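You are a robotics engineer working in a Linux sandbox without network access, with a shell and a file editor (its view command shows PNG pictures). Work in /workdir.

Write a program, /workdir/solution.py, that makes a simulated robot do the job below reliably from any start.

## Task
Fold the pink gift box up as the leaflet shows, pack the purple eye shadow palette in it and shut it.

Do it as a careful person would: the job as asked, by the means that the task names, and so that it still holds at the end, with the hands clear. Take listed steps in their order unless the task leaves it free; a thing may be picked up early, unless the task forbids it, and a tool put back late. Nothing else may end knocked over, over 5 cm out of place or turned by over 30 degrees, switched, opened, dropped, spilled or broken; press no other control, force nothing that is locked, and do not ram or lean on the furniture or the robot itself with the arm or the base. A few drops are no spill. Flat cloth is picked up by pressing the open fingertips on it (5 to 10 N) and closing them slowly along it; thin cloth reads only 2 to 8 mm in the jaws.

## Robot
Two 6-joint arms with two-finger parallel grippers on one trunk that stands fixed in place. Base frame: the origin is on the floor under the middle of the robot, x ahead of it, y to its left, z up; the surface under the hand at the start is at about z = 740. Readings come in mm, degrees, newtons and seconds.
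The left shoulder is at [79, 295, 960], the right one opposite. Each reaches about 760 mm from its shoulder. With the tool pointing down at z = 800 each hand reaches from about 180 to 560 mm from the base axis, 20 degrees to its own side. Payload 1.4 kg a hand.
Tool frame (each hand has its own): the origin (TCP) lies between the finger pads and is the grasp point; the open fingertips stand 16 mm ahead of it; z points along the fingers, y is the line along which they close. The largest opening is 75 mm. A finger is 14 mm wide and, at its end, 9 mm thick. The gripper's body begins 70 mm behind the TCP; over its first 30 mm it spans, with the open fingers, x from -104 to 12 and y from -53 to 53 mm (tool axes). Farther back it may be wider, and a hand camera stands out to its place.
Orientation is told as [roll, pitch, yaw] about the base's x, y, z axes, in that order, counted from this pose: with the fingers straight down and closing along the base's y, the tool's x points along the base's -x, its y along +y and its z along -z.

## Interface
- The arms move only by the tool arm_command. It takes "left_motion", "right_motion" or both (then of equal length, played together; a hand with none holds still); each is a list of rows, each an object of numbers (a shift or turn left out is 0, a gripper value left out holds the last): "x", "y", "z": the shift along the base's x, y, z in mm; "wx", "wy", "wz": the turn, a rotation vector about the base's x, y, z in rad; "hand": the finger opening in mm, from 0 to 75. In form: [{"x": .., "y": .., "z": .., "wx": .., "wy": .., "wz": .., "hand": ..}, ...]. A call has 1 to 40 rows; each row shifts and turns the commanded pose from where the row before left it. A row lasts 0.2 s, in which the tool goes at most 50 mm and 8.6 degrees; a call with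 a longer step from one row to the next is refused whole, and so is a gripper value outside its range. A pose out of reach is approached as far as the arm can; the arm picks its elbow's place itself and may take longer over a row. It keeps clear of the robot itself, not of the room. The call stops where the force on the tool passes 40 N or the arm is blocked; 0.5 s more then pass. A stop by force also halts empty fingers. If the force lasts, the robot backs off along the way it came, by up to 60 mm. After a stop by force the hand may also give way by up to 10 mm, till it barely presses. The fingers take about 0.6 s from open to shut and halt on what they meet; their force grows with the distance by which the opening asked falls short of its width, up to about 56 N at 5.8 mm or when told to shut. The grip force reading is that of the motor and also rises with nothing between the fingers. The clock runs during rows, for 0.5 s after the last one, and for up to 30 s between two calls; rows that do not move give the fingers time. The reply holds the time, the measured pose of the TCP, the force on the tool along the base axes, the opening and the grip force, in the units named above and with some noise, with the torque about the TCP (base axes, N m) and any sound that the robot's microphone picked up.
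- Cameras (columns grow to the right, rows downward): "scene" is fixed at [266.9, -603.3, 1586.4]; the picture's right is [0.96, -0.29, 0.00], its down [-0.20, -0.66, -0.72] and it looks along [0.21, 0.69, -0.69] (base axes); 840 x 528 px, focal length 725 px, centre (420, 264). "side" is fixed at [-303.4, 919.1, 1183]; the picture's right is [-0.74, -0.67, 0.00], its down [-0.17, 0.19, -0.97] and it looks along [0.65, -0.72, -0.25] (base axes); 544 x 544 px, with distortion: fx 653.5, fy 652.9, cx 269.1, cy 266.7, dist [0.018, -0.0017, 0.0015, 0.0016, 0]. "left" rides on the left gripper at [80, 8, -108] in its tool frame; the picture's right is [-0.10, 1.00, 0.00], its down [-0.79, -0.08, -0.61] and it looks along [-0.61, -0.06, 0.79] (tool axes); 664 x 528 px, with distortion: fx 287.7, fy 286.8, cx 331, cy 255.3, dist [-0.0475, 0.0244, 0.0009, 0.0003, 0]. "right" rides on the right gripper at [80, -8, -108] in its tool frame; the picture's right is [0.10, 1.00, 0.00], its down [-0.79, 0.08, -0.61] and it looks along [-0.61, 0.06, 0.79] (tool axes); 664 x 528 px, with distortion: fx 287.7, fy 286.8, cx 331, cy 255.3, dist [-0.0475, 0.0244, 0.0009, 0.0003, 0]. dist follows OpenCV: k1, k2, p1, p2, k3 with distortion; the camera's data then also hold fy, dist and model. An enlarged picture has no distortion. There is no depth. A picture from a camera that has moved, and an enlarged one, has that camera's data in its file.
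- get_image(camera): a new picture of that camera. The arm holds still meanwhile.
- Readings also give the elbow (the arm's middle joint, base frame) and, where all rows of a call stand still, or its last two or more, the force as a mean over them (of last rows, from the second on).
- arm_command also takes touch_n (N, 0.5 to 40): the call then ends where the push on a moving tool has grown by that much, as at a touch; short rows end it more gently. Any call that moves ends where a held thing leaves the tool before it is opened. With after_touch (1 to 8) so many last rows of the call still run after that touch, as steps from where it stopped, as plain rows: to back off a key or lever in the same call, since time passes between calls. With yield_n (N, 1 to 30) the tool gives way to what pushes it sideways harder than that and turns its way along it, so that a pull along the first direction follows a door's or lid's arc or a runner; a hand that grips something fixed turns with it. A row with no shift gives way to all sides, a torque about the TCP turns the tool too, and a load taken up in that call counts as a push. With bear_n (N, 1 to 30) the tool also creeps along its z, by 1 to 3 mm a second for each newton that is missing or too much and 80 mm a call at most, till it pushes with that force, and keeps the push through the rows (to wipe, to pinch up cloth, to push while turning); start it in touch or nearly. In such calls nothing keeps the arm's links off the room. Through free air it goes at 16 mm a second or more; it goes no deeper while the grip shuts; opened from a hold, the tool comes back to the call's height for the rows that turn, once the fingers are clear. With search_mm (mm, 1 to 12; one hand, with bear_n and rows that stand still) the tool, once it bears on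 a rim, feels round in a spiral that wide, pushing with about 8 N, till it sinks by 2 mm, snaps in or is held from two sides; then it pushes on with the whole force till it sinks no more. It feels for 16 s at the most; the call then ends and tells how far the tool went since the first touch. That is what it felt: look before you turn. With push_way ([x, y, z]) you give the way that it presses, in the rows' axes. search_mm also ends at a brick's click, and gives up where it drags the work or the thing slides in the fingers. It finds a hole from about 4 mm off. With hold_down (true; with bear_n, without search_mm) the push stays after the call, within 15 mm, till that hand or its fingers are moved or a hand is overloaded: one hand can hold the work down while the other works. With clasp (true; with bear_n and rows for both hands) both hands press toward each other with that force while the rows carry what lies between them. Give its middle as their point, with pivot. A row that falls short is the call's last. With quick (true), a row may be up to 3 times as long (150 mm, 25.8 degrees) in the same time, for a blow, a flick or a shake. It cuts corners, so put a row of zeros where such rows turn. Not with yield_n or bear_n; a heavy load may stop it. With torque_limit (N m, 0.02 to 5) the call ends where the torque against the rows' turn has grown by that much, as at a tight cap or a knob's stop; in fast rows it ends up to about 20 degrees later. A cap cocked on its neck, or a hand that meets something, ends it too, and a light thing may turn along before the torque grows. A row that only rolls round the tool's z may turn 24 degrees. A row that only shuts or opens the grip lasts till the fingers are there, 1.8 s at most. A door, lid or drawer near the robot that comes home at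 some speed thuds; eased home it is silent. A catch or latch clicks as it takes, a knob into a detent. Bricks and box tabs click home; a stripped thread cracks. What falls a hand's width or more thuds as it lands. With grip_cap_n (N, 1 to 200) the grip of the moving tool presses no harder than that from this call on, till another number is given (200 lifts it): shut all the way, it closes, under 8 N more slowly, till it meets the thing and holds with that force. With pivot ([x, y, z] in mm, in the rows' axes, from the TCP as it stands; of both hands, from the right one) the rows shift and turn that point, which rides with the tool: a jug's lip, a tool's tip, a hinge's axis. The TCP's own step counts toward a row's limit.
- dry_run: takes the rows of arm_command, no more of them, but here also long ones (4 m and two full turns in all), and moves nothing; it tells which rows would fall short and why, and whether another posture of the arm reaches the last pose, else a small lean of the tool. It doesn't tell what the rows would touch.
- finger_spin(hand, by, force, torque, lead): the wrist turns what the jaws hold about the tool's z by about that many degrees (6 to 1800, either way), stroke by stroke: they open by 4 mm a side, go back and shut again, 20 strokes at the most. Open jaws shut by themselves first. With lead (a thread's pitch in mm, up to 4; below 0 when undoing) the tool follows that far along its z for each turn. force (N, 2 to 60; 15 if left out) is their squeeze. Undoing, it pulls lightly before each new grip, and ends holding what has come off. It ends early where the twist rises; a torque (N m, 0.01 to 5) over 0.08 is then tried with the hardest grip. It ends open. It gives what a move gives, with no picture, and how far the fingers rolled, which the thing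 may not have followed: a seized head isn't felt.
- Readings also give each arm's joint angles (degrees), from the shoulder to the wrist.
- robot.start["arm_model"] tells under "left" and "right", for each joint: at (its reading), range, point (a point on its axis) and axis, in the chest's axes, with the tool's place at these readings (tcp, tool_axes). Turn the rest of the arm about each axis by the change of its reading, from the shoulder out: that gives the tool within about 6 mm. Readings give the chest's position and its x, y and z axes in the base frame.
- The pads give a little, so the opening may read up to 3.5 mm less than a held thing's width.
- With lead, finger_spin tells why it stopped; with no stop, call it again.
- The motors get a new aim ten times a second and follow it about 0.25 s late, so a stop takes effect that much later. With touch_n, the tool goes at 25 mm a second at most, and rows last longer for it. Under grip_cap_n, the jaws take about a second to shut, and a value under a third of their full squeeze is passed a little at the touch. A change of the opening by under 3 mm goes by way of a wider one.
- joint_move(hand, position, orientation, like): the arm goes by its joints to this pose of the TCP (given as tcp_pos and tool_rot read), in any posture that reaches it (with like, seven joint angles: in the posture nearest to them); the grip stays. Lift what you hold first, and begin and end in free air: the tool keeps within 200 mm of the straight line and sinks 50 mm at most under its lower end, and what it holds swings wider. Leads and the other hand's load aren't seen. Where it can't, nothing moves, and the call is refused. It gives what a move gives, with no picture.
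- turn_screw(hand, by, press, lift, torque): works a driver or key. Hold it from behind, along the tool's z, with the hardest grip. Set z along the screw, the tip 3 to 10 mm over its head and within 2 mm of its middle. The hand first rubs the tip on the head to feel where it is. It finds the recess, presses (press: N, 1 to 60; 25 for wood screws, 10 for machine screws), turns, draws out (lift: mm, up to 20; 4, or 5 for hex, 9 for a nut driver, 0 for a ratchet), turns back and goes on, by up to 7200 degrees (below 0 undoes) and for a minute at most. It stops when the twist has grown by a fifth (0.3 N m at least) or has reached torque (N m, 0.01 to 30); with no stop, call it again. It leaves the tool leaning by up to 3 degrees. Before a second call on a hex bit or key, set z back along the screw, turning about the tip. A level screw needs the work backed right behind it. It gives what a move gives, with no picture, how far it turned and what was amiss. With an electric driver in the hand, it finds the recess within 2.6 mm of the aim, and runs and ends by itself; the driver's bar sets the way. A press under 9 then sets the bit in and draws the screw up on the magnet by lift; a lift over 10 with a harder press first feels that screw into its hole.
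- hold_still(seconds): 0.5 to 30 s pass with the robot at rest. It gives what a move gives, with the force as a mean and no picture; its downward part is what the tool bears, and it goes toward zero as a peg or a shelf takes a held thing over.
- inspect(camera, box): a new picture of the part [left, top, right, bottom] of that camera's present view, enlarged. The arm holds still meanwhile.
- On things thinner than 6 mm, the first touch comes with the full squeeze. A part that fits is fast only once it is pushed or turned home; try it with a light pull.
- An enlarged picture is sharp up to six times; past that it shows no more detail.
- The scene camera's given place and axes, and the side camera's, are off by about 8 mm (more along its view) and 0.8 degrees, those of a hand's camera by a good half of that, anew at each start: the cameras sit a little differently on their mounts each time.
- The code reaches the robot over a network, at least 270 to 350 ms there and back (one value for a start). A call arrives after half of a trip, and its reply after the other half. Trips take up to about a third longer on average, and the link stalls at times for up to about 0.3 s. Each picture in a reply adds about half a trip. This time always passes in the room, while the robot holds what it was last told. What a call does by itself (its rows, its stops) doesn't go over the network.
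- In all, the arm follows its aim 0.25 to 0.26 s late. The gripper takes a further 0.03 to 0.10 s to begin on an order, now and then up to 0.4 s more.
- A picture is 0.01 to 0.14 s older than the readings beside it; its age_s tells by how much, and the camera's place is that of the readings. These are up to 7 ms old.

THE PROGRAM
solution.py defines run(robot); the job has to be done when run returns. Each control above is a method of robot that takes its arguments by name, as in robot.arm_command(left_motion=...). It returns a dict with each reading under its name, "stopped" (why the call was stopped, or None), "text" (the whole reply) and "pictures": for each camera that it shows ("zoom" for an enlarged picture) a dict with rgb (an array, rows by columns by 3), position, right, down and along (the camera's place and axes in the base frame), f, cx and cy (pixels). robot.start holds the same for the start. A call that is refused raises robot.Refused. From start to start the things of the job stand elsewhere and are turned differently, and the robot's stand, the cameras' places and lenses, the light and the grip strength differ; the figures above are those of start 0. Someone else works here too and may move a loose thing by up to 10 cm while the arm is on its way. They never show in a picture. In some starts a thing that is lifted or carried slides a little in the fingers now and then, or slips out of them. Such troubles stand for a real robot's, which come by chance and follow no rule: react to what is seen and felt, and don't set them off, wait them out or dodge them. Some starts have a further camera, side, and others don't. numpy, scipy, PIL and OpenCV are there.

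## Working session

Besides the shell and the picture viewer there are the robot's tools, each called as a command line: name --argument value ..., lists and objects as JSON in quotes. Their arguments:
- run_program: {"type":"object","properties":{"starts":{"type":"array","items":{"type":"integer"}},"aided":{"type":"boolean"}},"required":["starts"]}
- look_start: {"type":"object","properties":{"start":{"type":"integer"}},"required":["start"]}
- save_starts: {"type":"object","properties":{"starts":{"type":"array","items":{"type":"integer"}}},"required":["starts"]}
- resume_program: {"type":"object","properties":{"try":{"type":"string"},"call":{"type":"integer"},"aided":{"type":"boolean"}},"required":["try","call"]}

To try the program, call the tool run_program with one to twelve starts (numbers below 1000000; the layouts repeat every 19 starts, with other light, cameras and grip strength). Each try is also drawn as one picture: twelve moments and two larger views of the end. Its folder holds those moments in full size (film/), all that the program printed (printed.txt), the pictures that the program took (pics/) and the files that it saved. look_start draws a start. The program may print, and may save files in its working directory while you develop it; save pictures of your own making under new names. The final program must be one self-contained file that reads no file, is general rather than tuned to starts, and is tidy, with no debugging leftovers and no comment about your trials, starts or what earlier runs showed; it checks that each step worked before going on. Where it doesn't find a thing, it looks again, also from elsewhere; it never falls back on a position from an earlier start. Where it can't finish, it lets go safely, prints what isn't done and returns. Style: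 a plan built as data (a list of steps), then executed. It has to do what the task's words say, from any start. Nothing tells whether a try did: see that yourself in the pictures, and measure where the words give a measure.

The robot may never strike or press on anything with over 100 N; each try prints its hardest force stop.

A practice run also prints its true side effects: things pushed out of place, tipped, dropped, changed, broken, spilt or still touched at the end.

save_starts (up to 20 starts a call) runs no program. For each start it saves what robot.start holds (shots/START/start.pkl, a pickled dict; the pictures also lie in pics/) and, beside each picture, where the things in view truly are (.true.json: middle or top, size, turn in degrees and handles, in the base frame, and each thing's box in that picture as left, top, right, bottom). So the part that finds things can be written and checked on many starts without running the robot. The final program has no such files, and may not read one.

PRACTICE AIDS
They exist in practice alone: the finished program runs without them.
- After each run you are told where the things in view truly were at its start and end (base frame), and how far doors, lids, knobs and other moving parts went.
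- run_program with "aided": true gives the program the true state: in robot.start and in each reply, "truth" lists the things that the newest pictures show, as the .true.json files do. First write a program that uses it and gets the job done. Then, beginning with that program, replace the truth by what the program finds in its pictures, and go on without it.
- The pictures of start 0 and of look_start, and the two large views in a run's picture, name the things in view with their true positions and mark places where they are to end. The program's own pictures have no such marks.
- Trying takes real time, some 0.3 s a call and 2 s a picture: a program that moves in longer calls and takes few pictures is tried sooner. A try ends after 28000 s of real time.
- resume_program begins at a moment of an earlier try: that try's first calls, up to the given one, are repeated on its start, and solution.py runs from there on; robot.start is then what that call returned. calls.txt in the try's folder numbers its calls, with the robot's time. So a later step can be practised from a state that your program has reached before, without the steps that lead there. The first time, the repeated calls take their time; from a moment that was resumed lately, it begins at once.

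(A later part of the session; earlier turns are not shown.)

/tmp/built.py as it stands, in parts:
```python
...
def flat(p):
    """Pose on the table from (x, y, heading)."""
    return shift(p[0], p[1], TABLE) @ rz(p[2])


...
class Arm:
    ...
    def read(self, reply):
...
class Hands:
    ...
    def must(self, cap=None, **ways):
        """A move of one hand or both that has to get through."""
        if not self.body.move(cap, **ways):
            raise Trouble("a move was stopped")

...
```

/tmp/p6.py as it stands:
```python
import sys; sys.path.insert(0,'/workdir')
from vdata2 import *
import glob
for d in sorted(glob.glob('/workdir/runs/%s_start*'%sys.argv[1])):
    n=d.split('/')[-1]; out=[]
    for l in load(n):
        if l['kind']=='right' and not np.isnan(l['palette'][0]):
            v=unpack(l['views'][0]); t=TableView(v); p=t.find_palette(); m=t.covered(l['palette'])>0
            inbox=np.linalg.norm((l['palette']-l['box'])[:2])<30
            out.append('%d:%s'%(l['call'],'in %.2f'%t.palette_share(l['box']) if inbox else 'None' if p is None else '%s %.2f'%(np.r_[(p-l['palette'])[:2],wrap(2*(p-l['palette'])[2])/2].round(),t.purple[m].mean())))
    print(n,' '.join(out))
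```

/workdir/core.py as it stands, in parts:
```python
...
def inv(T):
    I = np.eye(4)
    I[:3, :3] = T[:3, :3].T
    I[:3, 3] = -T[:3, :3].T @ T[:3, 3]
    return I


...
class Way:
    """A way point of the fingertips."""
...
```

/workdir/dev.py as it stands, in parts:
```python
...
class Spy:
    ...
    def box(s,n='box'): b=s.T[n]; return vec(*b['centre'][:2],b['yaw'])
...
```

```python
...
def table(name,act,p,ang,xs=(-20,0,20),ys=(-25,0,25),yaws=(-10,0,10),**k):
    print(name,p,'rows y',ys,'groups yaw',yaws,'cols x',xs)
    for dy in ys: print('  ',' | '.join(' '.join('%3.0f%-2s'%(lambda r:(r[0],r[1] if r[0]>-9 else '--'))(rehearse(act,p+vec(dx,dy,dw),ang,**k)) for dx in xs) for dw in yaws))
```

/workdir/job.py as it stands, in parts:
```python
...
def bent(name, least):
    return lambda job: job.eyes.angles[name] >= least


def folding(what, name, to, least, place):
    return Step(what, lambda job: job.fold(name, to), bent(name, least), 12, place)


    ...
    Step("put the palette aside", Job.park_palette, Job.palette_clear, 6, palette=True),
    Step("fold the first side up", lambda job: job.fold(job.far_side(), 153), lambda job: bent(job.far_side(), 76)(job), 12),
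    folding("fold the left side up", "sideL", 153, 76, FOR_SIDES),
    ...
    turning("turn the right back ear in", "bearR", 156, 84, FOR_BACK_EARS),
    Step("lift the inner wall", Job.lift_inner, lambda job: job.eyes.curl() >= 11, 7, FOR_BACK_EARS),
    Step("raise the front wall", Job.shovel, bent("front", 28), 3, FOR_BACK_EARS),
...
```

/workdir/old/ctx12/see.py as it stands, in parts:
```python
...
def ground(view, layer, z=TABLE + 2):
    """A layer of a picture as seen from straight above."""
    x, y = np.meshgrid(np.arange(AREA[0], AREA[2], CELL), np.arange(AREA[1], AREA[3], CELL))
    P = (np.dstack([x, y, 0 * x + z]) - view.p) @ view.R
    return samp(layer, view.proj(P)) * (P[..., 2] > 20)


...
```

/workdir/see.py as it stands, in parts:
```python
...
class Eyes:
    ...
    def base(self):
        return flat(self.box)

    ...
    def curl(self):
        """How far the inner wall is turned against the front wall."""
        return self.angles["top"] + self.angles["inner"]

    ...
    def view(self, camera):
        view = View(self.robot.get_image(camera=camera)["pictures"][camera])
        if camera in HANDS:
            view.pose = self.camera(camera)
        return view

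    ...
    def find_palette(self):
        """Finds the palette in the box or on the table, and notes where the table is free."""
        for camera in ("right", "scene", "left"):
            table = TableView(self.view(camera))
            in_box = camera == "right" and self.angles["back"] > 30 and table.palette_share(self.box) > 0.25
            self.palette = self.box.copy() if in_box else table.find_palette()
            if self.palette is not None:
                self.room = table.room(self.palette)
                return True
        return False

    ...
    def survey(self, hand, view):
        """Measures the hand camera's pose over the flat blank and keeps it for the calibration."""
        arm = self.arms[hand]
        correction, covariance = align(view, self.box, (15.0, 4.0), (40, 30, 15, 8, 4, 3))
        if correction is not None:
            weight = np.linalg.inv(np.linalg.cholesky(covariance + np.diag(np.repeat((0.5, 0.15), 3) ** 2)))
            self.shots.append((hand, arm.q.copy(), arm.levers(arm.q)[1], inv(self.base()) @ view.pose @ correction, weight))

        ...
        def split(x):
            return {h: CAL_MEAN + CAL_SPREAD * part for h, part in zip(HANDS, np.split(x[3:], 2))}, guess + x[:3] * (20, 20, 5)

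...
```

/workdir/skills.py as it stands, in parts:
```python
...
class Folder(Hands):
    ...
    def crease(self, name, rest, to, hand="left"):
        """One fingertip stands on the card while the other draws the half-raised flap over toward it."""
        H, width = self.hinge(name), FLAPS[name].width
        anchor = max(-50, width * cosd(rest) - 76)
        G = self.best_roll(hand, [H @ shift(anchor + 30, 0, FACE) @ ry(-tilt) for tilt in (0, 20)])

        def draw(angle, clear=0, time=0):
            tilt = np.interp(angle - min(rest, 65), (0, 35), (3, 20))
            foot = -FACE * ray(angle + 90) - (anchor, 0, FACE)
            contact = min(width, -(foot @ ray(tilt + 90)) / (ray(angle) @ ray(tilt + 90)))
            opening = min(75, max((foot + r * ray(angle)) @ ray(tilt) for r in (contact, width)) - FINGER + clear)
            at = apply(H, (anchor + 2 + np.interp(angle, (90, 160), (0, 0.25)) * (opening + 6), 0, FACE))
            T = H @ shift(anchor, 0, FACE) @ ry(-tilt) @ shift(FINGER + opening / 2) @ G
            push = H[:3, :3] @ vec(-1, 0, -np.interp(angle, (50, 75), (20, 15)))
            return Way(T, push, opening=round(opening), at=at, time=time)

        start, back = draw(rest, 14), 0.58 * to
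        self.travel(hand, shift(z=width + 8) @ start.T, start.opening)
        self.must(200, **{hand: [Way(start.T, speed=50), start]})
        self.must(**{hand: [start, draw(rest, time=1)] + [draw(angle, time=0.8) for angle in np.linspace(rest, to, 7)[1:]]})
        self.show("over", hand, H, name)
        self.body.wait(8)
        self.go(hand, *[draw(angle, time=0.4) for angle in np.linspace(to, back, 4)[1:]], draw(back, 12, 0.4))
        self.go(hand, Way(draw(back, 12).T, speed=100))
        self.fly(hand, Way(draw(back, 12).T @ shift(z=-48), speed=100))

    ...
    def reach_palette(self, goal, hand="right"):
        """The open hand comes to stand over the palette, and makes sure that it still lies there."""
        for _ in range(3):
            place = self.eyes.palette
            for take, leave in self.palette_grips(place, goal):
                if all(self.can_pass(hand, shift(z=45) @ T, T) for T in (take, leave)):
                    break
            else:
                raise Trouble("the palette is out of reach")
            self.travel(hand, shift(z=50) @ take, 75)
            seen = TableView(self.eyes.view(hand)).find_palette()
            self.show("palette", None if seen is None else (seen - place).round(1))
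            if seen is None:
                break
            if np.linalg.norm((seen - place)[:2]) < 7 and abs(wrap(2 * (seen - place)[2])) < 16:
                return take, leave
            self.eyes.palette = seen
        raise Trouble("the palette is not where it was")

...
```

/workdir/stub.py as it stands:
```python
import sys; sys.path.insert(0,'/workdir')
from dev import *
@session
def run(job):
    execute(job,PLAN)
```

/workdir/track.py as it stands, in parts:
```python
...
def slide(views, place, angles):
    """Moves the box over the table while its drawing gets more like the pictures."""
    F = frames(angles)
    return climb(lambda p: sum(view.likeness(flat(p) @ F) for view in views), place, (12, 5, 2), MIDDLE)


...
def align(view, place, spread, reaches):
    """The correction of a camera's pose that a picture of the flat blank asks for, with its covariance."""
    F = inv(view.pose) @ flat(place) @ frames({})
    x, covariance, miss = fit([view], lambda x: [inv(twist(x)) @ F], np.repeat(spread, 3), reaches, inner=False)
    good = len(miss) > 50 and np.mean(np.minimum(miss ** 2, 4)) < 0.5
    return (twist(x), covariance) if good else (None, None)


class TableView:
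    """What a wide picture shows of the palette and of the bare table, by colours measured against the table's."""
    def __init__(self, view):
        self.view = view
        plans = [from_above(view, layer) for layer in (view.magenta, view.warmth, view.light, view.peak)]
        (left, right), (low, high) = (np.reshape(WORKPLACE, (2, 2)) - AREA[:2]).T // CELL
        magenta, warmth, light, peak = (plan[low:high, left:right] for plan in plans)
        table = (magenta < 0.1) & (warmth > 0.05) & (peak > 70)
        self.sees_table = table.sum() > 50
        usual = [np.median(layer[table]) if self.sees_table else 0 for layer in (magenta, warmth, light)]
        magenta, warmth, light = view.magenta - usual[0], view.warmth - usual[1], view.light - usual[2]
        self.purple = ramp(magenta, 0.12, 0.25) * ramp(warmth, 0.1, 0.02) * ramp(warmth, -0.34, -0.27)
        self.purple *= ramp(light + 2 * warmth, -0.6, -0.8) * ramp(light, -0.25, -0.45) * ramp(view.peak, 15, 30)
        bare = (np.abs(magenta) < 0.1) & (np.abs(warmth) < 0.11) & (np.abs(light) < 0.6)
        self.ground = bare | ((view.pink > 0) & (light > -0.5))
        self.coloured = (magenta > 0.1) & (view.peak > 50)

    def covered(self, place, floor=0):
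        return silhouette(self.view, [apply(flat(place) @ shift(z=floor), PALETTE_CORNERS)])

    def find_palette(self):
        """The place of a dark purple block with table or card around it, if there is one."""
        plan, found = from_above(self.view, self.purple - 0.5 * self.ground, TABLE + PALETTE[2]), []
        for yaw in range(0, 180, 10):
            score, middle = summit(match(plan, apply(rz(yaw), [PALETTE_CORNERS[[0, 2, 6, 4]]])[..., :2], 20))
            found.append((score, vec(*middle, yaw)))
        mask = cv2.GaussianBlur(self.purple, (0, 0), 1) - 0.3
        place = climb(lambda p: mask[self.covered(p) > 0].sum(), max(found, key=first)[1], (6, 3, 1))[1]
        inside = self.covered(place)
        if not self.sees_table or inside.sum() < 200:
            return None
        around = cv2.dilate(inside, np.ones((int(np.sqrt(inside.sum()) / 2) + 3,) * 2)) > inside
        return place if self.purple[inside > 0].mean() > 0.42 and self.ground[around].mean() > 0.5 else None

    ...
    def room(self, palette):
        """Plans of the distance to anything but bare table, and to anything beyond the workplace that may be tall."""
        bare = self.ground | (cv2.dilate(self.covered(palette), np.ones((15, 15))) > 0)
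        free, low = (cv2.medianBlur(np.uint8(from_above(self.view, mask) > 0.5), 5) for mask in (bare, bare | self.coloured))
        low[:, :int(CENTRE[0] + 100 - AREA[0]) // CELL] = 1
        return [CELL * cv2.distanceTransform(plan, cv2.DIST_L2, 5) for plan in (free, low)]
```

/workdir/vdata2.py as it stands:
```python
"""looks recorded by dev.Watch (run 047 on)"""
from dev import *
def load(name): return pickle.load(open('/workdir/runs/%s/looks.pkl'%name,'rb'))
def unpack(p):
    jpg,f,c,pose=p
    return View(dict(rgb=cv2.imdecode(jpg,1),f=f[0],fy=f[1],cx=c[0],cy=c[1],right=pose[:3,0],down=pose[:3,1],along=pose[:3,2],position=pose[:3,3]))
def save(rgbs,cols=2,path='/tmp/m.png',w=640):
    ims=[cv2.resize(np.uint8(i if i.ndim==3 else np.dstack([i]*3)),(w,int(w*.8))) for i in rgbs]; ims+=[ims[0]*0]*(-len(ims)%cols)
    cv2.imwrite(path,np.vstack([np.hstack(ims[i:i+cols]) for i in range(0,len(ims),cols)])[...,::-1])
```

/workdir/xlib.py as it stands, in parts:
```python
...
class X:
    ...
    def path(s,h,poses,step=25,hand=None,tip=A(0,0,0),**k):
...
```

View /tmp/m.png

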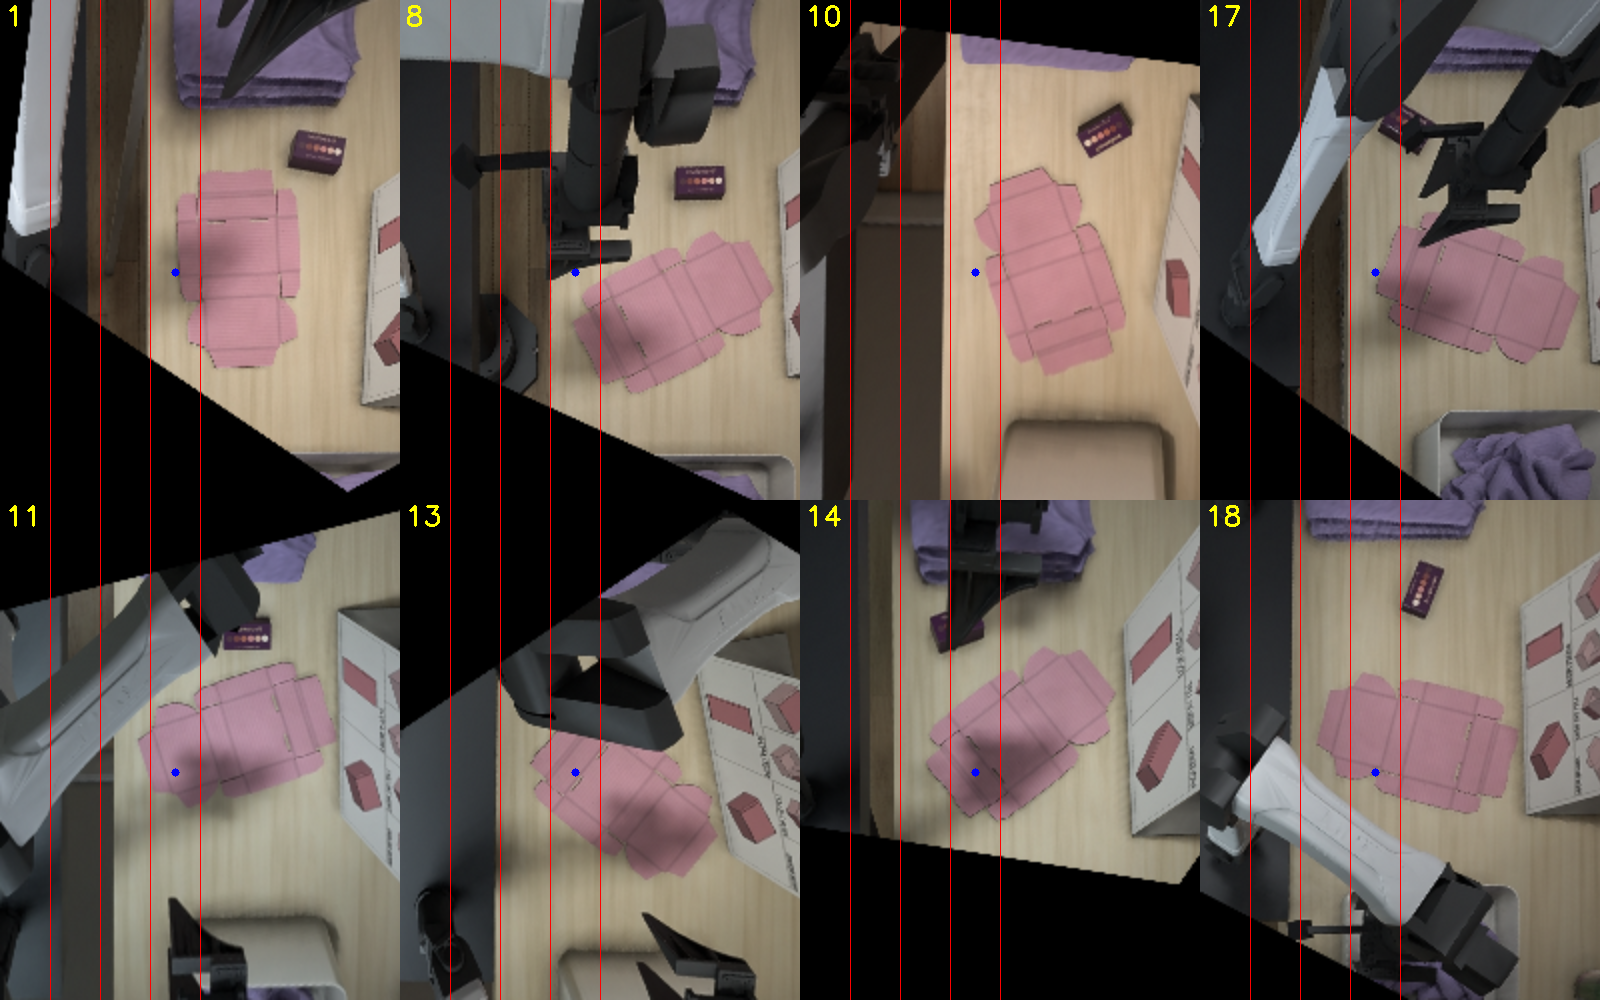

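```bash
cd /workdir && export OMP_NUM_THREADS=1 && python - <<'E'
import re
def sub(f,a,b,n=1):
    s=open(f).read(); assert s.count(a)>=1,(f,a); open(f,'w').write(s.replace(a,b) if n==0 else s.replace(a,b,n))
sub('track.py','''        bare = (np.abs(magenta) < 0.1) & (np.abs(warmth) < 0.11) & (np.abs(light) < 0.6)
        self.ground = bare | ((view.pink > 0) & (light > -0.5))
''','''        wood = (np.abs(magenta) < 0.1) & (np.abs(warmth) < 0.11)
        self.ground = (wood & (np.abs(light) < 0.6)) | ((view.pink > 0) & (light > -0.5))
        self.shadow = wood & (light > -1.3) & (light < 0)
''')
sub('track.py','''        return place if self.purple[inside > 0].mean() > 0.42 and self.ground[around].mean() > 0.5 else None''',
'''        return place if self.purple[inside > 0].mean() > 0.35 and (self.ground | self.shadow)[around].mean() > 0.5 else None''')
sub('skills.py','self.must(200, **{hand: [Way(start.T, speed=50), start]})','self.must(20, **{hand: [Way(start.T, speed=50), start]})')
sub('job.py','bent(name, least), 12, place)','bent(name, least), 20, place)')
sub('job.py','76)(job), 12),','76)(job), 20),')
sub('job.py','job.eyes.curl() >= 11, 7,','job.eyes.curl() >= 11, 12,')
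sub('see.py','''        arm = self.arms[hand]
        correction, covariance = align(view, self.box, (15.0, 4.0), (40, 30, 15, 8, 4, 3))''','''        arm, place = self.arms[hand], slide([view], self.box, self.angles)[1]
        correction, covariance = align(view, place, (15.0, 4.0), (40, 30, 15, 8, 4, 3))''')
sub('see.py','inv(self.base()) @ view.pose @ correction, weight))','inv(flat(place)) @ view.pose @ correction, weight))')
E
python /tmp/p6.py 047
cat > /tmp/fp.py <<'E'
# false positives: paint the palette out and see whether something else is taken for it
import sys; sys.path.insert(0,'/workdir')
from vdata2 import *
import glob,json
n=bad=0
for d in sorted(glob.glob('/workdir/runs/047_start*')):
    for l in load(d.split('/')[-1]):
        if l['kind'] in('right','scene','left') and not np.isnan(l['palette'][0]):
            v=unpack(l['views'][0]); t=TableView(v)
            m=cv2.dilate(t.covered(l['palette']),np.ones((41,41)))>0
            t.purple[m]=0; t.ground[m]=True
            p=t.find_palette(); n+=1
            if p is not None: bad+=1; print(d,l['kind'],l['call'],p,t.purple[t.covered(p)>0].mean())
print(n,bad)
E
python /tmp/fp.py; ls shots/0 shots/0/pics
```

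```text
047_start38 89:[5. 6. 2.] 0.62 93:[ 2.  5. -0.] 0.67 107:[4. 4. 1.] 0.65 511:[5. 4. 1.] 0.65 515:[8. 9. 1.] 0.62 531:in 0.42
047_start39 86:[2. 2. 6.] 0.64 90:[-2.  1.  2.] 0.83 96:[2. 2. 5.] 0.65 100:[ 2.  1. -1.] 0.81 106:[1. 2. 5.] 0.64 110:[2. 2. 1.] 0.80 116:[1. 3. 2.] 0.65 120:[ 1.  1. -0.] 0.82 126:[-1.  4.  0.] 0.64 130:[-3. -0.  0.] 0.81 136:[1. 2. 4.] 0.64 140:[ 2. -1.  0.] 0.80 146:[0. 1. 6.] 0.65
047_start40 86:[2. 5. 0.] 0.68 90:[ 2.  3. -0.] 0.59 106:[4. 2. 1.] 0.68 533:[4. 3. 3.] 0.67 537:[ 6. -0.  1.] 0.74 553:in 0.45
047_start42 5:[-5.  0.  1.] 0.65 90:[1. 4. 1.] 0.65 466:[ 2.  4. -1.] 0.65 470:[-2.  2. -0.] 0.65 482:[ 3.  5. -3.] 0.65 486:[ 1. -2. -1.] 0.68 490:[-1.  0. -0.] 0.70 506:in 0.41
047_start44 76:[ 2.  4. -0.] 0.54 80:[ 1.  0. -0.] 0.48 96:[5. 8. 0.] 0.63 517:[ 6.  5. -1.] 0.61 521:[ 3. -0. -1.] 0.71 537:in 0.39
047_start47 5:[-14.  -1.   4.] 0.53 79:[ 4.  4. -2.] 0.62 83:[4. 3. 0.] 0.69 99:[ 2.  3. -1.] 0.64 439:[4. 6. 0.] 0.63 443:[ 3.  5. -0.] 0.71 459:in 0.39
047_start50 86:[ 3.  2. -2.] 0.63 477:[ 3.  4. -2.] 0.64 481:[ 2. -1.  1.] 0.77 490:[4. 6. 1.] 0.62 494:[ 2. -0.  0.] 0.75 508:in 0.43
047_start54 78:[5. 7. 4.] 0.61 82:[5. 5. 1.] 0.72 96:[3. 3. 2.] 0.67 456:[6. 6. 1.] 0.66 460:[5. 6. 1.] 0.72 475:in 0.40
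/workdir/runs/047_start54 right 82 [614. -29.  22.] 0.3914378
102 1
shots/0:
pics
start.pkl

shots/0/pics:
000_left.json
000_left.png
000_left.true.json
000_right.json
000_right.png
000_right.true.json
000_scene.json
000_scene.png
000_scene.true.json
000_side.json
000_side.png
000_side.true.json
```

```bash
cd /workdir && export OMP_NUM_THREADS=1 && python - <<'E'
def sub(f,a,b,n=1):
    s=open(f).read(); assert s.count(a)>=1,(f,a); open(f,'w').write(s.replace(a,b) if n==0 else s.replace(a,b,n))
sub('track.py','''    def find_palette(self):
        """The place of a dark purple block with table or card around it, if there is one."""''','''    def find_palette(self, known=None):
        """The place of a dark purple block with table or card around it; where it was last seen, less evidence will do."""''')
sub('track.py','''        return place if self.purple[inside > 0].mean() > 0.35 and''','''        least = 0.25 if known is not None and np.linalg.norm((place - known)[:2]) < 20 else 0.42
        return place if self.purple[inside > 0].mean() > least and''')
sub('see.py','''            self.palette = self.box.copy() if in_box else table.find_palette()
            if self.palette is not None:
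                self.room = table.room(self.palette)
''','''            place = self.box.copy() if in_box else table.find_palette(self.palette)
            if place is not None:
                self.palette, self.room = place, table.room(place)
''')
sub('skills.py','TableView(self.eyes.view(hand)).find_palette()','TableView(self.eyes.view(hand)).find_palette(place)')
E
python /tmp/fp.py; cp stub.py solution.py; python -c "import solution"
```

```text
102 0
```

run_program --starts '[58,65,67,68,70,71,74,75,60,62,64,72]' --aided true

```text
start 58: the program ran to its end; ended at 1535 s after 532 calls; force stops 1, the hardest at 40 N; side effects: none; picture: runs/050_start58/film.png
truly, at the start (base frame, mm): pink gift box middle [472.0, 84.0, 741.0], turned -2.0 degrees; purple eye shadow palette middle [620.0, -92.0, 749.0], turned -170.0 degrees; pink gift box inside top [472.0, 85.0, 743.0], turned -2.0 degrees; pink gift box left back ear middle [378.0, 165.0, 741.0], turned to 0.0 degrees (shut 90.0, open 0.0); pink gift box left side middle [374.0, 88.0, 741.0], turned to -0.0 degrees (shut 90.0, open 0.0); pink gift box left lid wing middle [391.0, 241.0, 741.0], turned to 0.0 degrees (shut 90.0, open 0.0); pink gift box left front ear middle [371.0, 7.0, 741.0], turned to -0.0 degrees (shut 90.0, open 0.0); pink gift box back wall middle [475.0, 162.0, 741.0], turned to -0.0 degrees (shut 90.0, open 0.0); pink gift box lid middle [478.0, 235.0, 741.0], turned to -0.0 degrees (shut 90.0, open 0.0); pink gift box front wall middle [469.0, 5.0, 741.0], turned to -0.0 degrees (shut 90.0, open 0.0); folded lilac t-shirt middle [519.0, -334.0, 769.0], turned -89.0 degrees; pink gift box wall top middle [468.0, -20.0, 741.0], turned to -0.0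 degrees (shut 90.0, open 0.0); pink gift box lid flap middle [481.0, 303.0, 741.0], turned to 0.0 degrees (shut 90.0, open 0.0); pink gift box inner wall middle [467.0, -44.0, 741.0], turned to 0.0 degrees (shut 90.0, open 0.0); folded lilac t-shirt middle [536.0, -329.0, 749.0], turned -91.0 degrees; pink gift box right back ear middle [573.0, 157.0, 741.0], turned to 0.0 degrees (shut 90.0, open 0.0)
truly, at the end (base frame, mm): pink gift box middle [383.0, 23.0, 741.0], turned -3.0 degrees; purple eye shadow palette middle [379.0, 22.0, 752.0], turned -2.0 degrees; pink gift box inside top [383.0, 25.0, 743.0], turned -3.0 degrees; folded lilac t-shirt middle [519.0, -334.0, 769.0], turned -89.0 degrees; pink gift box wall top middle [381.0, -31.0, 785.0], turned to 88.8 degrees (shut 90.0, open 0.0); folded lilac t-shirt middle [536.0, -329.0, 749.0], turned -91.0 degrees; pink gift box front wall middle [380.0, -34.0, 763.0], turned to 89.3 degrees (shut 90.0, open 0.0); pink gift box left front ear middle [331.0, -28.0, 763.0], turned to 89.5 degrees (shut 90.0, open 0.0); pink gift box lid flap middle [381.0, -22.0, 769.0], turned to 87.1 degrees (shut 90.0, open 0.0); pink gift box inner wall middle [381.0, -27.0, 763.0], turned to 90.3 degrees (shut 90.0, open 0.0); pink gift box left back ear middle [334.0, 79.0, 763.0], turned to 89.3 degrees (shut 90.0, open 0.0); pink gift box back wall middle [386.0, 81.0, 763.0], turned to 87.0 degrees (shut 90.0, open 0.0); pink gift box right front ear middle [430.0, -33.0, 763.0], turned to 89.5 degrees (shut 90.0, open 0.0); pink gift box right back ear middle [439.0, 74.0, 763.0], turned to 89.3 degrees (shut 90.0, open 0.0); pink gift box lid middle [384.0, 30.0, 785.0], turned to 92.2 degrees (shut 90.0, open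 0.0); pink gift box left lid wing middle [313.0, 31.0, 770.0], turned to 94.6 degrees (shut 90.0, open 0.0)
truly, parts that move: pink gift box left back ear turns from 90 (shut) to 0 (open) degrees: 0 at the start, -6 to 155 on the way, 89.3 at the end; pink gift box left side turns from 90 (shut) to 0 (open) degrees: -0 at the start, -0 to 137.3 on the way, 89.8 at the end; pink gift box left lid wing turns from 90 (shut) to 0 (open) degrees: 0 at the start, 0 to 161.1 on the way, 94.6 at the end; pink gift box left front ear turns from 90 (shut) to 0 (open) degrees: -0 at the start, -6 to 132.9 on the way, 89.5 at the end; pink gift box back wall turns from 90 (shut) to 0 (open) degrees: -0 at the start, -2.3 to 90.6 on the way, 87 at the end; pink gift box lid turns from 90 (shut) to 0 (open) degrees: -0 at the start, -0.3 to 92.4 on the way, 92.2 at the end; pink gift box front wall turns from 90 (shut) to 0 (open) degrees: -0 at the start, -1.1 to 91.4 on the way, 89.3 at the end; pink gift box wall top turns from 90 (shut) to 0 (open) degrees: -0 at the start, -0 to 97.1 on the way, 88.8 at the end
The box is folded, the palette is in it and the lid is shut.

start 65: the program ran to its end; ended at 1780 s after 689 calls; force stops 2, the hardest at 40 N; side effects: none; picture: runs/050_start65/film.png
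truly, at the start (base frame, mm): pink gift box middle [503.0, 232.0, 741.0], turned -117.0 degrees; purple eye shadow palette middle [589.0, -35.0, 749.0], turned 179.0 degrees; pink gift box inside top [505.0, 231.0, 743.0], turned -117.0 degrees; folded lilac t-shirt middle [519.0, -334.0, 769.0], turned -89.0 degrees; pink gift box inner wall middle [389.0, 289.0, 741.0], turned to 0.0 degrees (shut 90.0, open 0.0); pink gift box right front ear middle [387.0, 180.0, 741.0], turned to -0.0 degrees (shut 90.0, open 0.0); pink gift box wall top middle [411.0, 278.0, 741.0], turned to -0.0 degrees (shut 90.0, open 0.0); pink gift box front wall middle [433.0, 267.0, 741.0], turned to -0.0 degrees (shut 90.0, open 0.0); folded lilac t-shirt middle [536.0, -329.0, 749.0], turned -91.0 degrees; pink gift box right side middle [459.0, 144.0, 741.0], turned to -0.0 degrees (shut 90.0, open 0.0); pink gift box left front ear middle [475.0, 355.0, 741.0], turned to -0.0 degrees (shut 90.0, open 0.0); pink gift box left side middle [547.0, 319.0, 741.0], turned to -0.0 degrees (shut 90.0, open 0.0); pink gift box right back ear middle [528.0, 109.0, 741.0], turned to 0.0 degrees (shut 90.0, open 0.0); pink gift box back wall middle [573.0, 197.0, 741.0], turned to -0.0 degrees (shut 90.0, open 0.0); pink gift box left back ear middle [616.0, 284.0, 741.0], turned to 0.0 degrees (shut 90.0, open 0.0); pink gift box right lid wing middle [601.0, 84.0, 741.0], turned to 0.0 degrees (shut 90.0, open 0.0)
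truly, at the end (base frame, mm): pink gift box middle [392.0, 53.0, 741.0], turned -8.0 degrees; purple eye shadow palette middle [533.0, -96.0, 749.0], turned -81.0 degrees; pink gift box inside top [393.0, 54.0, 743.0], turned -8.0 degrees; pink gift box lid flap middle [423.0, 270.0, 742.0], turned to 0.4 degrees (shut 90.0, open 0.0); pink gift box left lid wing middle [327.0, 217.0, 742.0], turned to 0.6 degrees (shut 90.0, open 0.0); pink gift box lid middle [414.0, 202.0, 742.0], turned to 0.1 degrees (shut 90.0, open 0.0); pink gift box left back ear middle [345.0, 114.0, 766.0], turned to 88.5 degrees (shut 90.0, open 0.0); folded lilac t-shirt middle [519.0, -334.0, 769.0], turned -89.0 degrees; pink gift box right lid wing middle [501.0, 193.0, 742.0], turned to 0.4 degrees (shut 90.0, open 0.0); pink gift box back wall middle [403.0, 130.0, 742.0], turned to 0.1 degrees (shut 90.0, open 0.0); pink gift box right back ear middle [456.0, 103.0, 766.0], turned to 76.2 degrees (shut 90.0, open 0.0); folded lilac t-shirt middle [536.0, -329.0, 749.0], turned -91.0 degrees; pink gift box wall top middle [381.0, -29.0, 779.0], turned to 42.4 degrees (shut 90.0, open 0.0); pink gift box inner wall middle [384.0, -9.0, 788.0], turned to 69.0 degrees (shut 90.0, open 0.0); pink gift box left side middle [314.0, 64.0, 763.0], turned to 81.6 degrees (shut 90.0, open 0.0); pink gift box front wall middle [383.0, -17.0, 759.0], turned to 52.1 degrees (shut 90.0, open 0.0)
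truly, parts that move: pink gift box inner wall turns from 90 (shut) to 0 (open) degrees: 0 at the start, 0 to 117.8 on the way, 69 at the end; pink gift box right front ear turns from 90 (shut) to 0 (open) degrees: -0 at the start, -4.8 to 132.2 on the way, 80.8 at the end; pink gift box wall top turns from 90 (shut) to 0 (open) degrees: -0 at the start, -0.1 to 75.9 on the way, 42.4 at the end; pink gift box front wall turns from 90 (shut) to 0 (open) degrees: -0 at the start, -2 to 91.9 on the way, 52.1 at the end; pink gift box right side turns from 90 (shut) to 0 (open) degrees: -0 at the start, -0 to 136.7 on the way, 81.6 at the end; pink gift box left front ear turns from 90 (shut) to 0 (open) degrees: -0 at the start, -5.2 to 134.1 on the way, 80.8 at the end; pink gift box left side turns from 90 (shut) to 0 (open) degrees: -0 at the start, -0 to 136.9 on the way, 81.6 at the end; pink gift box right back ear turns from 90 (shut) to 0 (open) degrees: 0 at the start, -4.8 to 153.1 on the way, 76.2 at the end
fold the right side up: a move was stopped
lift the inner wall: the fingers missed the edge
roll the front wall over the ears and click it home: a move was stopped
roll the front wall over the ears and click it home: a move was stopped
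roll the front wall over the ears and click it home: a move was stopped
roll the front wall over the ears and click it home: a move was stopped
Stopped, because it did not work in 14 tries. Not done: roll the front wall over the ears and click it home; crease the left wing; crease the right wing; crease the flap; raise the back wall; stand the back wall up; pack the palette; shut the lid.

start 67: the program ran to its end; ended at 1519 s after 524 calls; force stops 2, the hardest at 40 N; side effects: none; picture: runs/050_start67/film.png
truly, at the start (base frame, mm): pink gift box middle [517.0, 168.0, 741.0], turned 160.0 degrees; purple eye shadow palette middle [613.0, -155.0, 749.0], turned -30.0 degrees; pink gift box inside top [517.0, 166.0, 743.0], turned 160.0 degrees; pink gift box right side middle [425.0, 201.0, 741.0], turned to -0.0 degrees (shut 90.0, open 0.0); pink gift box right back ear middle [399.0, 127.0, 741.0], turned to 0.0 degrees (shut 90.0, open 0.0); pink gift box right front ear middle [452.0, 276.0, 741.0], turned to -0.0 degrees (shut 90.0, open 0.0); pink gift box right lid wing middle [383.0, 52.0, 741.0], turned to 0.0 degrees (shut 90.0, open 0.0); pink gift box back wall middle [491.0, 94.0, 741.0], turned to -0.0 degrees (shut 90.0, open 0.0); folded lilac t-shirt middle [519.0, -434.0, 769.0], turned -89.0 degrees; pink gift box front wall middle [544.0, 241.0, 741.0], turned to -0.0 degrees (shut 90.0, open 0.0); pink gift box wall top middle [552.0, 265.0, 741.0], turned to -0.0 degrees (shut 90.0, open 0.0); folded lilac t-shirt middle [536.0, -429.0, 749.0], turned -91.0 degrees; pink gift box lid middle [466.0, 25.0, 741.0], turned to -0.0 degrees (shut 90.0, open 0.0); pink gift box inner wall middle [560.0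, 288.0, 741.0], turned to 0.0 degrees (shut 90.0, open 0.0); pink gift box lid flap middle [444.0, -39.0, 741.0], turned to 0.0 degrees (shut 90.0, open 0.0); pink gift box left side middle [610.0, 135.0, 741.0], turned to -0.0 degrees (shut 90.0, open 0.0)
truly, at the end (base frame, mm): pink gift box middle [376.0, 30.0, 741.0], turned -5.0 degrees; purple eye shadow palette middle [378.0, 30.0, 752.0], turned 174.0 degrees; pink gift box inside top [376.0, 31.0, 743.0], turned -5.0 degrees; pink gift box wall top middle [371.0, -24.0, 785.0], turned to 89.9 degrees (shut 90.0, open 0.0); pink gift box left back ear middle [328.0, 87.0, 763.0], turned to 89.3 degrees (shut 90.0, open 0.0); pink gift box back wall middle [381.0, 87.0, 763.0], turned to 86.9 degrees (shut 90.0, open 0.0); pink gift box front wall middle [371.0, -27.0, 763.0], turned to 89.3 degrees (shut 90.0, open 0.0); pink gift box lid flap middle [372.0, -16.0, 771.0], turned to 87.9 degrees (shut 90.0, open 0.0); pink gift box left front ear middle [322.0, -20.0, 763.0], turned to 89.5 degrees (shut 90.0, open 0.0); pink gift box inner wall middle [372.0, -20.0, 763.0], turned to 89.1 degrees (shut 90.0, open 0.0); pink gift box right front ear middle [421.0, -28.0, 763.0], turned to 89.5 degrees (shut 90.0, open 0.0); folded lilac t-shirt middle [519.0, -434.0, 769.0], turned -89.0 degrees; pink gift box right back ear middle [433.0, 78.0, 763.0], turned to 89.3 degrees (shut 90.0, open 0.0); pink gift box lid middle [376.0, 37.0, 786.0], turned to 91.2 degrees (shut 90.0, open 0.0); folded lilac t-shirt middle [536.0, -429.0, 749.0], turned -91.0 degrees; pink gift box left lid wing middle [305.0, 40.0, 771.0], turned to 92.6 degrees (shut 90.0, open 0.0)
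truly, parts that move: pink gift box right side turns from 90 (shut) to 0 (open) degrees: -0 at the start, -0 to 138.8 on the way, 89.1 at the end; pink gift box right back ear turns from 90 (shut) to 0 (open) degrees: 0 at the start, -9.1 to 151 on the way, 89.3 at the end; pink gift box right front ear turns from 90 (shut) to 0 (open) degrees: -0 at the start, -9.2 to 133.3 on the way, 89.5 at the end; pink gift box right lid wing turns from 90 (shut) to 0 (open) degrees: 0 at the start, 0 to 154.4 on the way, 90.2 at the end; pink gift box back wall turns from 90 (shut) to 0 (open) degrees: -0 at the start, -1.6 to 90.6 on the way, 86.9 at the end; pink gift box front wall turns from 90 (shut) to 0 (open) degrees: -0 at the start, -0.1 to 91.2 on the way, 89.3 at the end; pink gift box wall top turns from 90 (shut) to 0 (open) degrees: -0 at the start, -0.3 to 98.1 on the way, 89.9 at the end; pink gift box lid turns from 90 (shut) to 0 (open) degrees: -0 at the start, -0.2 to 93.1 on the way, 91.2 at the end
The box is folded, the palette is in it and the lid is shut.

start 68: the program ran to its end; ended at 1335 s after 455 calls; force stops 2, the hardest at 40 N; side effects: none; picture: runs/050_start68/film.png
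truly, at the start (base frame, mm): pink gift box middle [536.0, 79.0, 741.0], turned 73.0 degrees; purple eye shadow palette middle [511.0, -124.0, 749.0], turned -180.0 degrees; pink gift box inside top [535.0, 80.0, 743.0], turned 73.0 degrees; pink gift box lid flap middle [327.0, 145.0, 741.0], turned to 0.0 degrees (shut 90.0, open 0.0); pink gift box lid middle [392.0, 125.0, 741.0], turned to -0.0 degrees (shut 90.0, open 0.0); pink gift box right lid wing middle [416.0, 209.0, 741.0], turned to 0.0 degrees (shut 90.0, open 0.0); pink gift box left lid wing middle [364.0, 42.0, 741.0], turned to 0.0 degrees (shut 90.0, open 0.0); pink gift box back wall middle [462.0, 103.0, 741.0], turned to -0.0 degrees (shut 90.0, open 0.0); pink gift box right back ear middle [491.0, 196.0, 741.0], turned to 0.0 degrees (shut 90.0, open 0.0); pink gift box left back ear middle [433.0, 9.0, 741.0], turned to 0.0 degrees (shut 90.0, open 0.0); folded lilac t-shirt middle [469.0, -384.0, 769.0], turned -89.0 degrees; folded lilac t-shirt middle [486.0, -379.0, 749.0], turned -91.0 degrees; pink gift box right side middle [566.0, 173.0, 741.0], turned to -0.0 degrees (shut 90.0, open 0.0); pink gift box left side middle [507.0, -14.0, 741.0], turned to -0.0 degrees (shut 90.0, open 0.0); pink gift box front wall middle [611.0, 56.0, 741.0], turned to -0.0 degrees (shut 90.0, open 0.0); pink gift box right front ear middle [642.0, 149.0, 741.0], turned to -0.0 degrees (shut 90.0, open 0.0)
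truly, at the end (base frame, mm): pink gift box middle [375.0, 40.0, 741.0], turned -5.0 degrees; purple eye shadow palette middle [374.0, 42.0, 752.0], turned 175.0 degrees; pink gift box inside top [375.0, 42.0, 743.0], turned -5.0 degrees; folded lilac t-shirt middle [469.0, -384.0, 769.0], turned -89.0 degrees; folded lilac t-shirt middle [486.0, -379.0, 749.0], turned -91.0 degrees; pink gift box left back ear middle [328.0, 98.0, 763.0], turned to 89.3 degrees (shut 90.0, open 0.0); pink gift box back wall middle [380.0, 98.0, 763.0], turned to 87.2 degrees (shut 90.0, open 0.0); pink gift box wall top middle [371.0, -13.0, 785.0], turned to 90.6 degrees (shut 90.0, open 0.0); pink gift box right back ear middle [432.0, 89.0, 763.0], turned to 89.4 degrees (shut 90.0, open 0.0); pink gift box lid middle [376.0, 48.0, 783.0], turned to 94.4 degrees (shut 90.0, open 0.0); pink gift box front wall middle [370.0, -16.0, 763.0], turned to 89.3 degrees (shut 90.0, open 0.0); pink gift box left front ear middle [321.0, -8.0, 763.0], turned to 89.5 degrees (shut 90.0, open 0.0); pink gift box left lid wing middle [305.0, 52.0, 767.0], turned to 93.2 degrees (shut 90.0, open 0.0); pink gift box inner wall middle [371.0, -9.0, 763.0], turned to 88.5 degrees (shut 90.0, open 0.0); pink gift box lid flap middle [371.0, -5.0, 765.0], turned to 85.1 degrees (shut 90.0, open 0.0); pink gift box right front ear middle [420.0, -17.0, 763.0], turned to 89.5 degrees (shut 90.0, open 0.0)
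truly, parts that move: pink gift box lid flap turns from 90 (shut) to 0 (open) degrees: 0 at the start, 0 to 138.9 on the way, 85.1 at the end; pink gift box lid turns from 90 (shut) to 0 (open) degrees: -0 at the start, -0.1 to 94.5 on the way, 94.4 at the end; pink gift box right lid wing turns from 90 (shut) to 0 (open) degrees: 0 at the start, 0 to 155.1 on the way, 91.7 at the end; pink gift box left lid wing turns from 90 (shut) to 0 (open) degrees: 0 at the start, 0 to 157.9 on the way, 93.2 at the end; pink gift box back wall turns from 90 (shut) to 0 (open) degrees: -0 at the start, -0.5 to 90.6 on the way, 87.2 at the end; pink gift box right back ear turns from 90 (shut) to 0 (open) degrees: 0 at the start, -6.8 to 151.3 on the way, 89.4 at the end; pink gift box left back ear turns from 90 (shut) to 0 (open) degrees: 0 at the start, -7.9 to 155 on the way, 89.3 at the end; pink gift box right side turns from 90 (shut) to 0 (open) degrees: -0 at the start, -0 to 137.6 on the way, 89.4 at the end
The box is folded, the palette is in it and the lid is shut.

start 70: the program ran to its end; ended at 1511 s after 505 calls; force stops 3, the hardest at 40 N; side effects: none; picture: runs/050_start70/film.png
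truly, at the start (base frame, mm): pink gift box middle [422.0, 172.0, 741.0], turned -52.0 degrees; purple eye shadow palette middle [438.0, -26.0, 749.0], turned 172.0 degrees; pink gift box inside top [424.0, 173.0, 743.0], turned -52.0 degrees; pink gift box left back ear middle [422.0, 297.0, 741.0], turned to 0.0 degrees (shut 90.0, open 0.0); pink gift box left side middle [361.0, 249.0, 741.0], turned to -0.0 degrees (shut 90.0, open 0.0); folded lilac t-shirt middle [419.0, -334.0, 769.0], turned -89.0 degrees; folded lilac t-shirt middle [436.0, -329.0, 749.0], turned -91.0 degrees; pink gift box left lid wing middle [489.0, 336.0, 741.0], turned to 0.0 degrees (shut 90.0, open 0.0); pink gift box left front ear middle [298.0, 199.0, 741.0], turned to -0.0 degrees (shut 90.0, open 0.0); pink gift box back wall middle [484.0, 221.0, 741.0], turned to -0.0 degrees (shut 90.0, open 0.0); pink gift box lid middle [541.0, 266.0, 741.0], turned to -0.0 degrees (shut 90.0, open 0.0); pink gift box front wall middle [361.0, 124.0, 741.0], turned to -0.0 degrees (shut 90.0, open 0.0); pink gift box wall top middle [341.0, 108.0, 741.0], turned to -0.0 degrees (shut 90.0, open 0.0); pink gift box inner wall middle [322.0, 93.0, 741.0], turned to 0.0 degrees (shut 90.0, open 0.0); pink gift box lid flap middle [595.0, 308.0, 741.0], turned to 0.0 degrees (shut 90.0, open 0.0); pink gift box right back ear middle [544.0, 143.0, 741.0], turned to 0.0 degrees (shut 90.0, open 0.0)
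truly, at the end (base frame, mm): pink gift box middle [375.0, 37.0, 741.0], turned -4.0 degrees; purple eye shadow palette middle [374.0, 38.0, 752.0], turned 177.0 degrees; pink gift box inside top [375.0, 39.0, 743.0], turned -4.0 degrees; folded lilac t-shirt middle [419.0, -334.0, 769.0], turned -89.0 degrees; folded lilac t-shirt middle [436.0, -329.0, 749.0], turned -91.0 degrees; pink gift box left back ear middle [326.0, 94.0, 763.0], turned to 89.3 degrees (shut 90.0, open 0.0); pink gift box back wall middle [379.0, 95.0, 763.0], turned to 87.2 degrees (shut 90.0, open 0.0); pink gift box wall top middle [372.0, -16.0, 785.0], turned to 90.5 degrees (shut 90.0, open 0.0); pink gift box right back ear middle [431.0, 87.0, 763.0], turned to 89.4 degrees (shut 90.0, open 0.0); pink gift box front wall middle [372.0, -19.0, 763.0], turned to 89.3 degrees (shut 90.0, open 0.0); pink gift box left front ear middle [322.0, -13.0, 763.0], turned to 89.5 degrees (shut 90.0, open 0.0); pink gift box lid middle [376.0, 44.0, 783.0], turned to 94.6 degrees (shut 90.0, open 0.0); pink gift box inner wall middle [372.0, -12.0, 763.0], turned to 88.6 degrees (shut 90.0, open 0.0); pink gift box lid flap middle [372.0, -8.0, 764.0], turned to 84.9 degrees (shut 90.0, open 0.0); pink gift box right front ear middle [421.0, -19.0, 763.0], turned to 89.5 degrees (shut 90.0, open 0.0); pink gift box left lid wing middle [305.0, 47.0, 767.0], turned to 94.0 degrees (shut 90.0, open 0.0)
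truly, parts that move: pink gift box left back ear turns from 90 (shut) to 0 (open) degrees: 0 at the start, -7.3 to 154.9 on the way, 89.3 at the end; pink gift box left side turns from 90 (shut) to 0 (open) degrees: -0 at the start, -0 to 137.9 on the way, 89.5 at the end; pink gift box left lid wing turns from 90 (shut) to 0 (open) degrees: 0 at the start, 0 to 158.7 on the way, 94 at the end; pink gift box left front ear turns from 90 (shut) to 0 (open) degrees: -0 at the start, -7.3 to 133.8 on the way, 89.5 at the end; pink gift box back wall turns from 90 (shut) to 0 (open) degrees: -0 at the start, -1.7 to 90.6 on the way, 87.2 at the end; pink gift box lid turns from 90 (shut) to 0 (open) degrees: -0 at the start, -0.4 to 94.7 on the way, 94.6 at the end; pink gift box front wall turns from 90 (shut) to 0 (open) degrees: -0 at the start, -0.3 to 91.6 on the way, 89.3 at the end; pink gift box wall top turns from 90 (shut) to 0 (open) degrees: -0 at the start, -0.3 to 95.4 on the way, 90.5 at the end
lift the inner wall: the fingers missed the edge
The box is folded, the palette is in it and the lid is shut.

start 71: the program ran to its end; ended at 1689 s after 589 calls; force stops 2, the hardest at 40 N; side effects: none; picture: runs/050_start71/film.png
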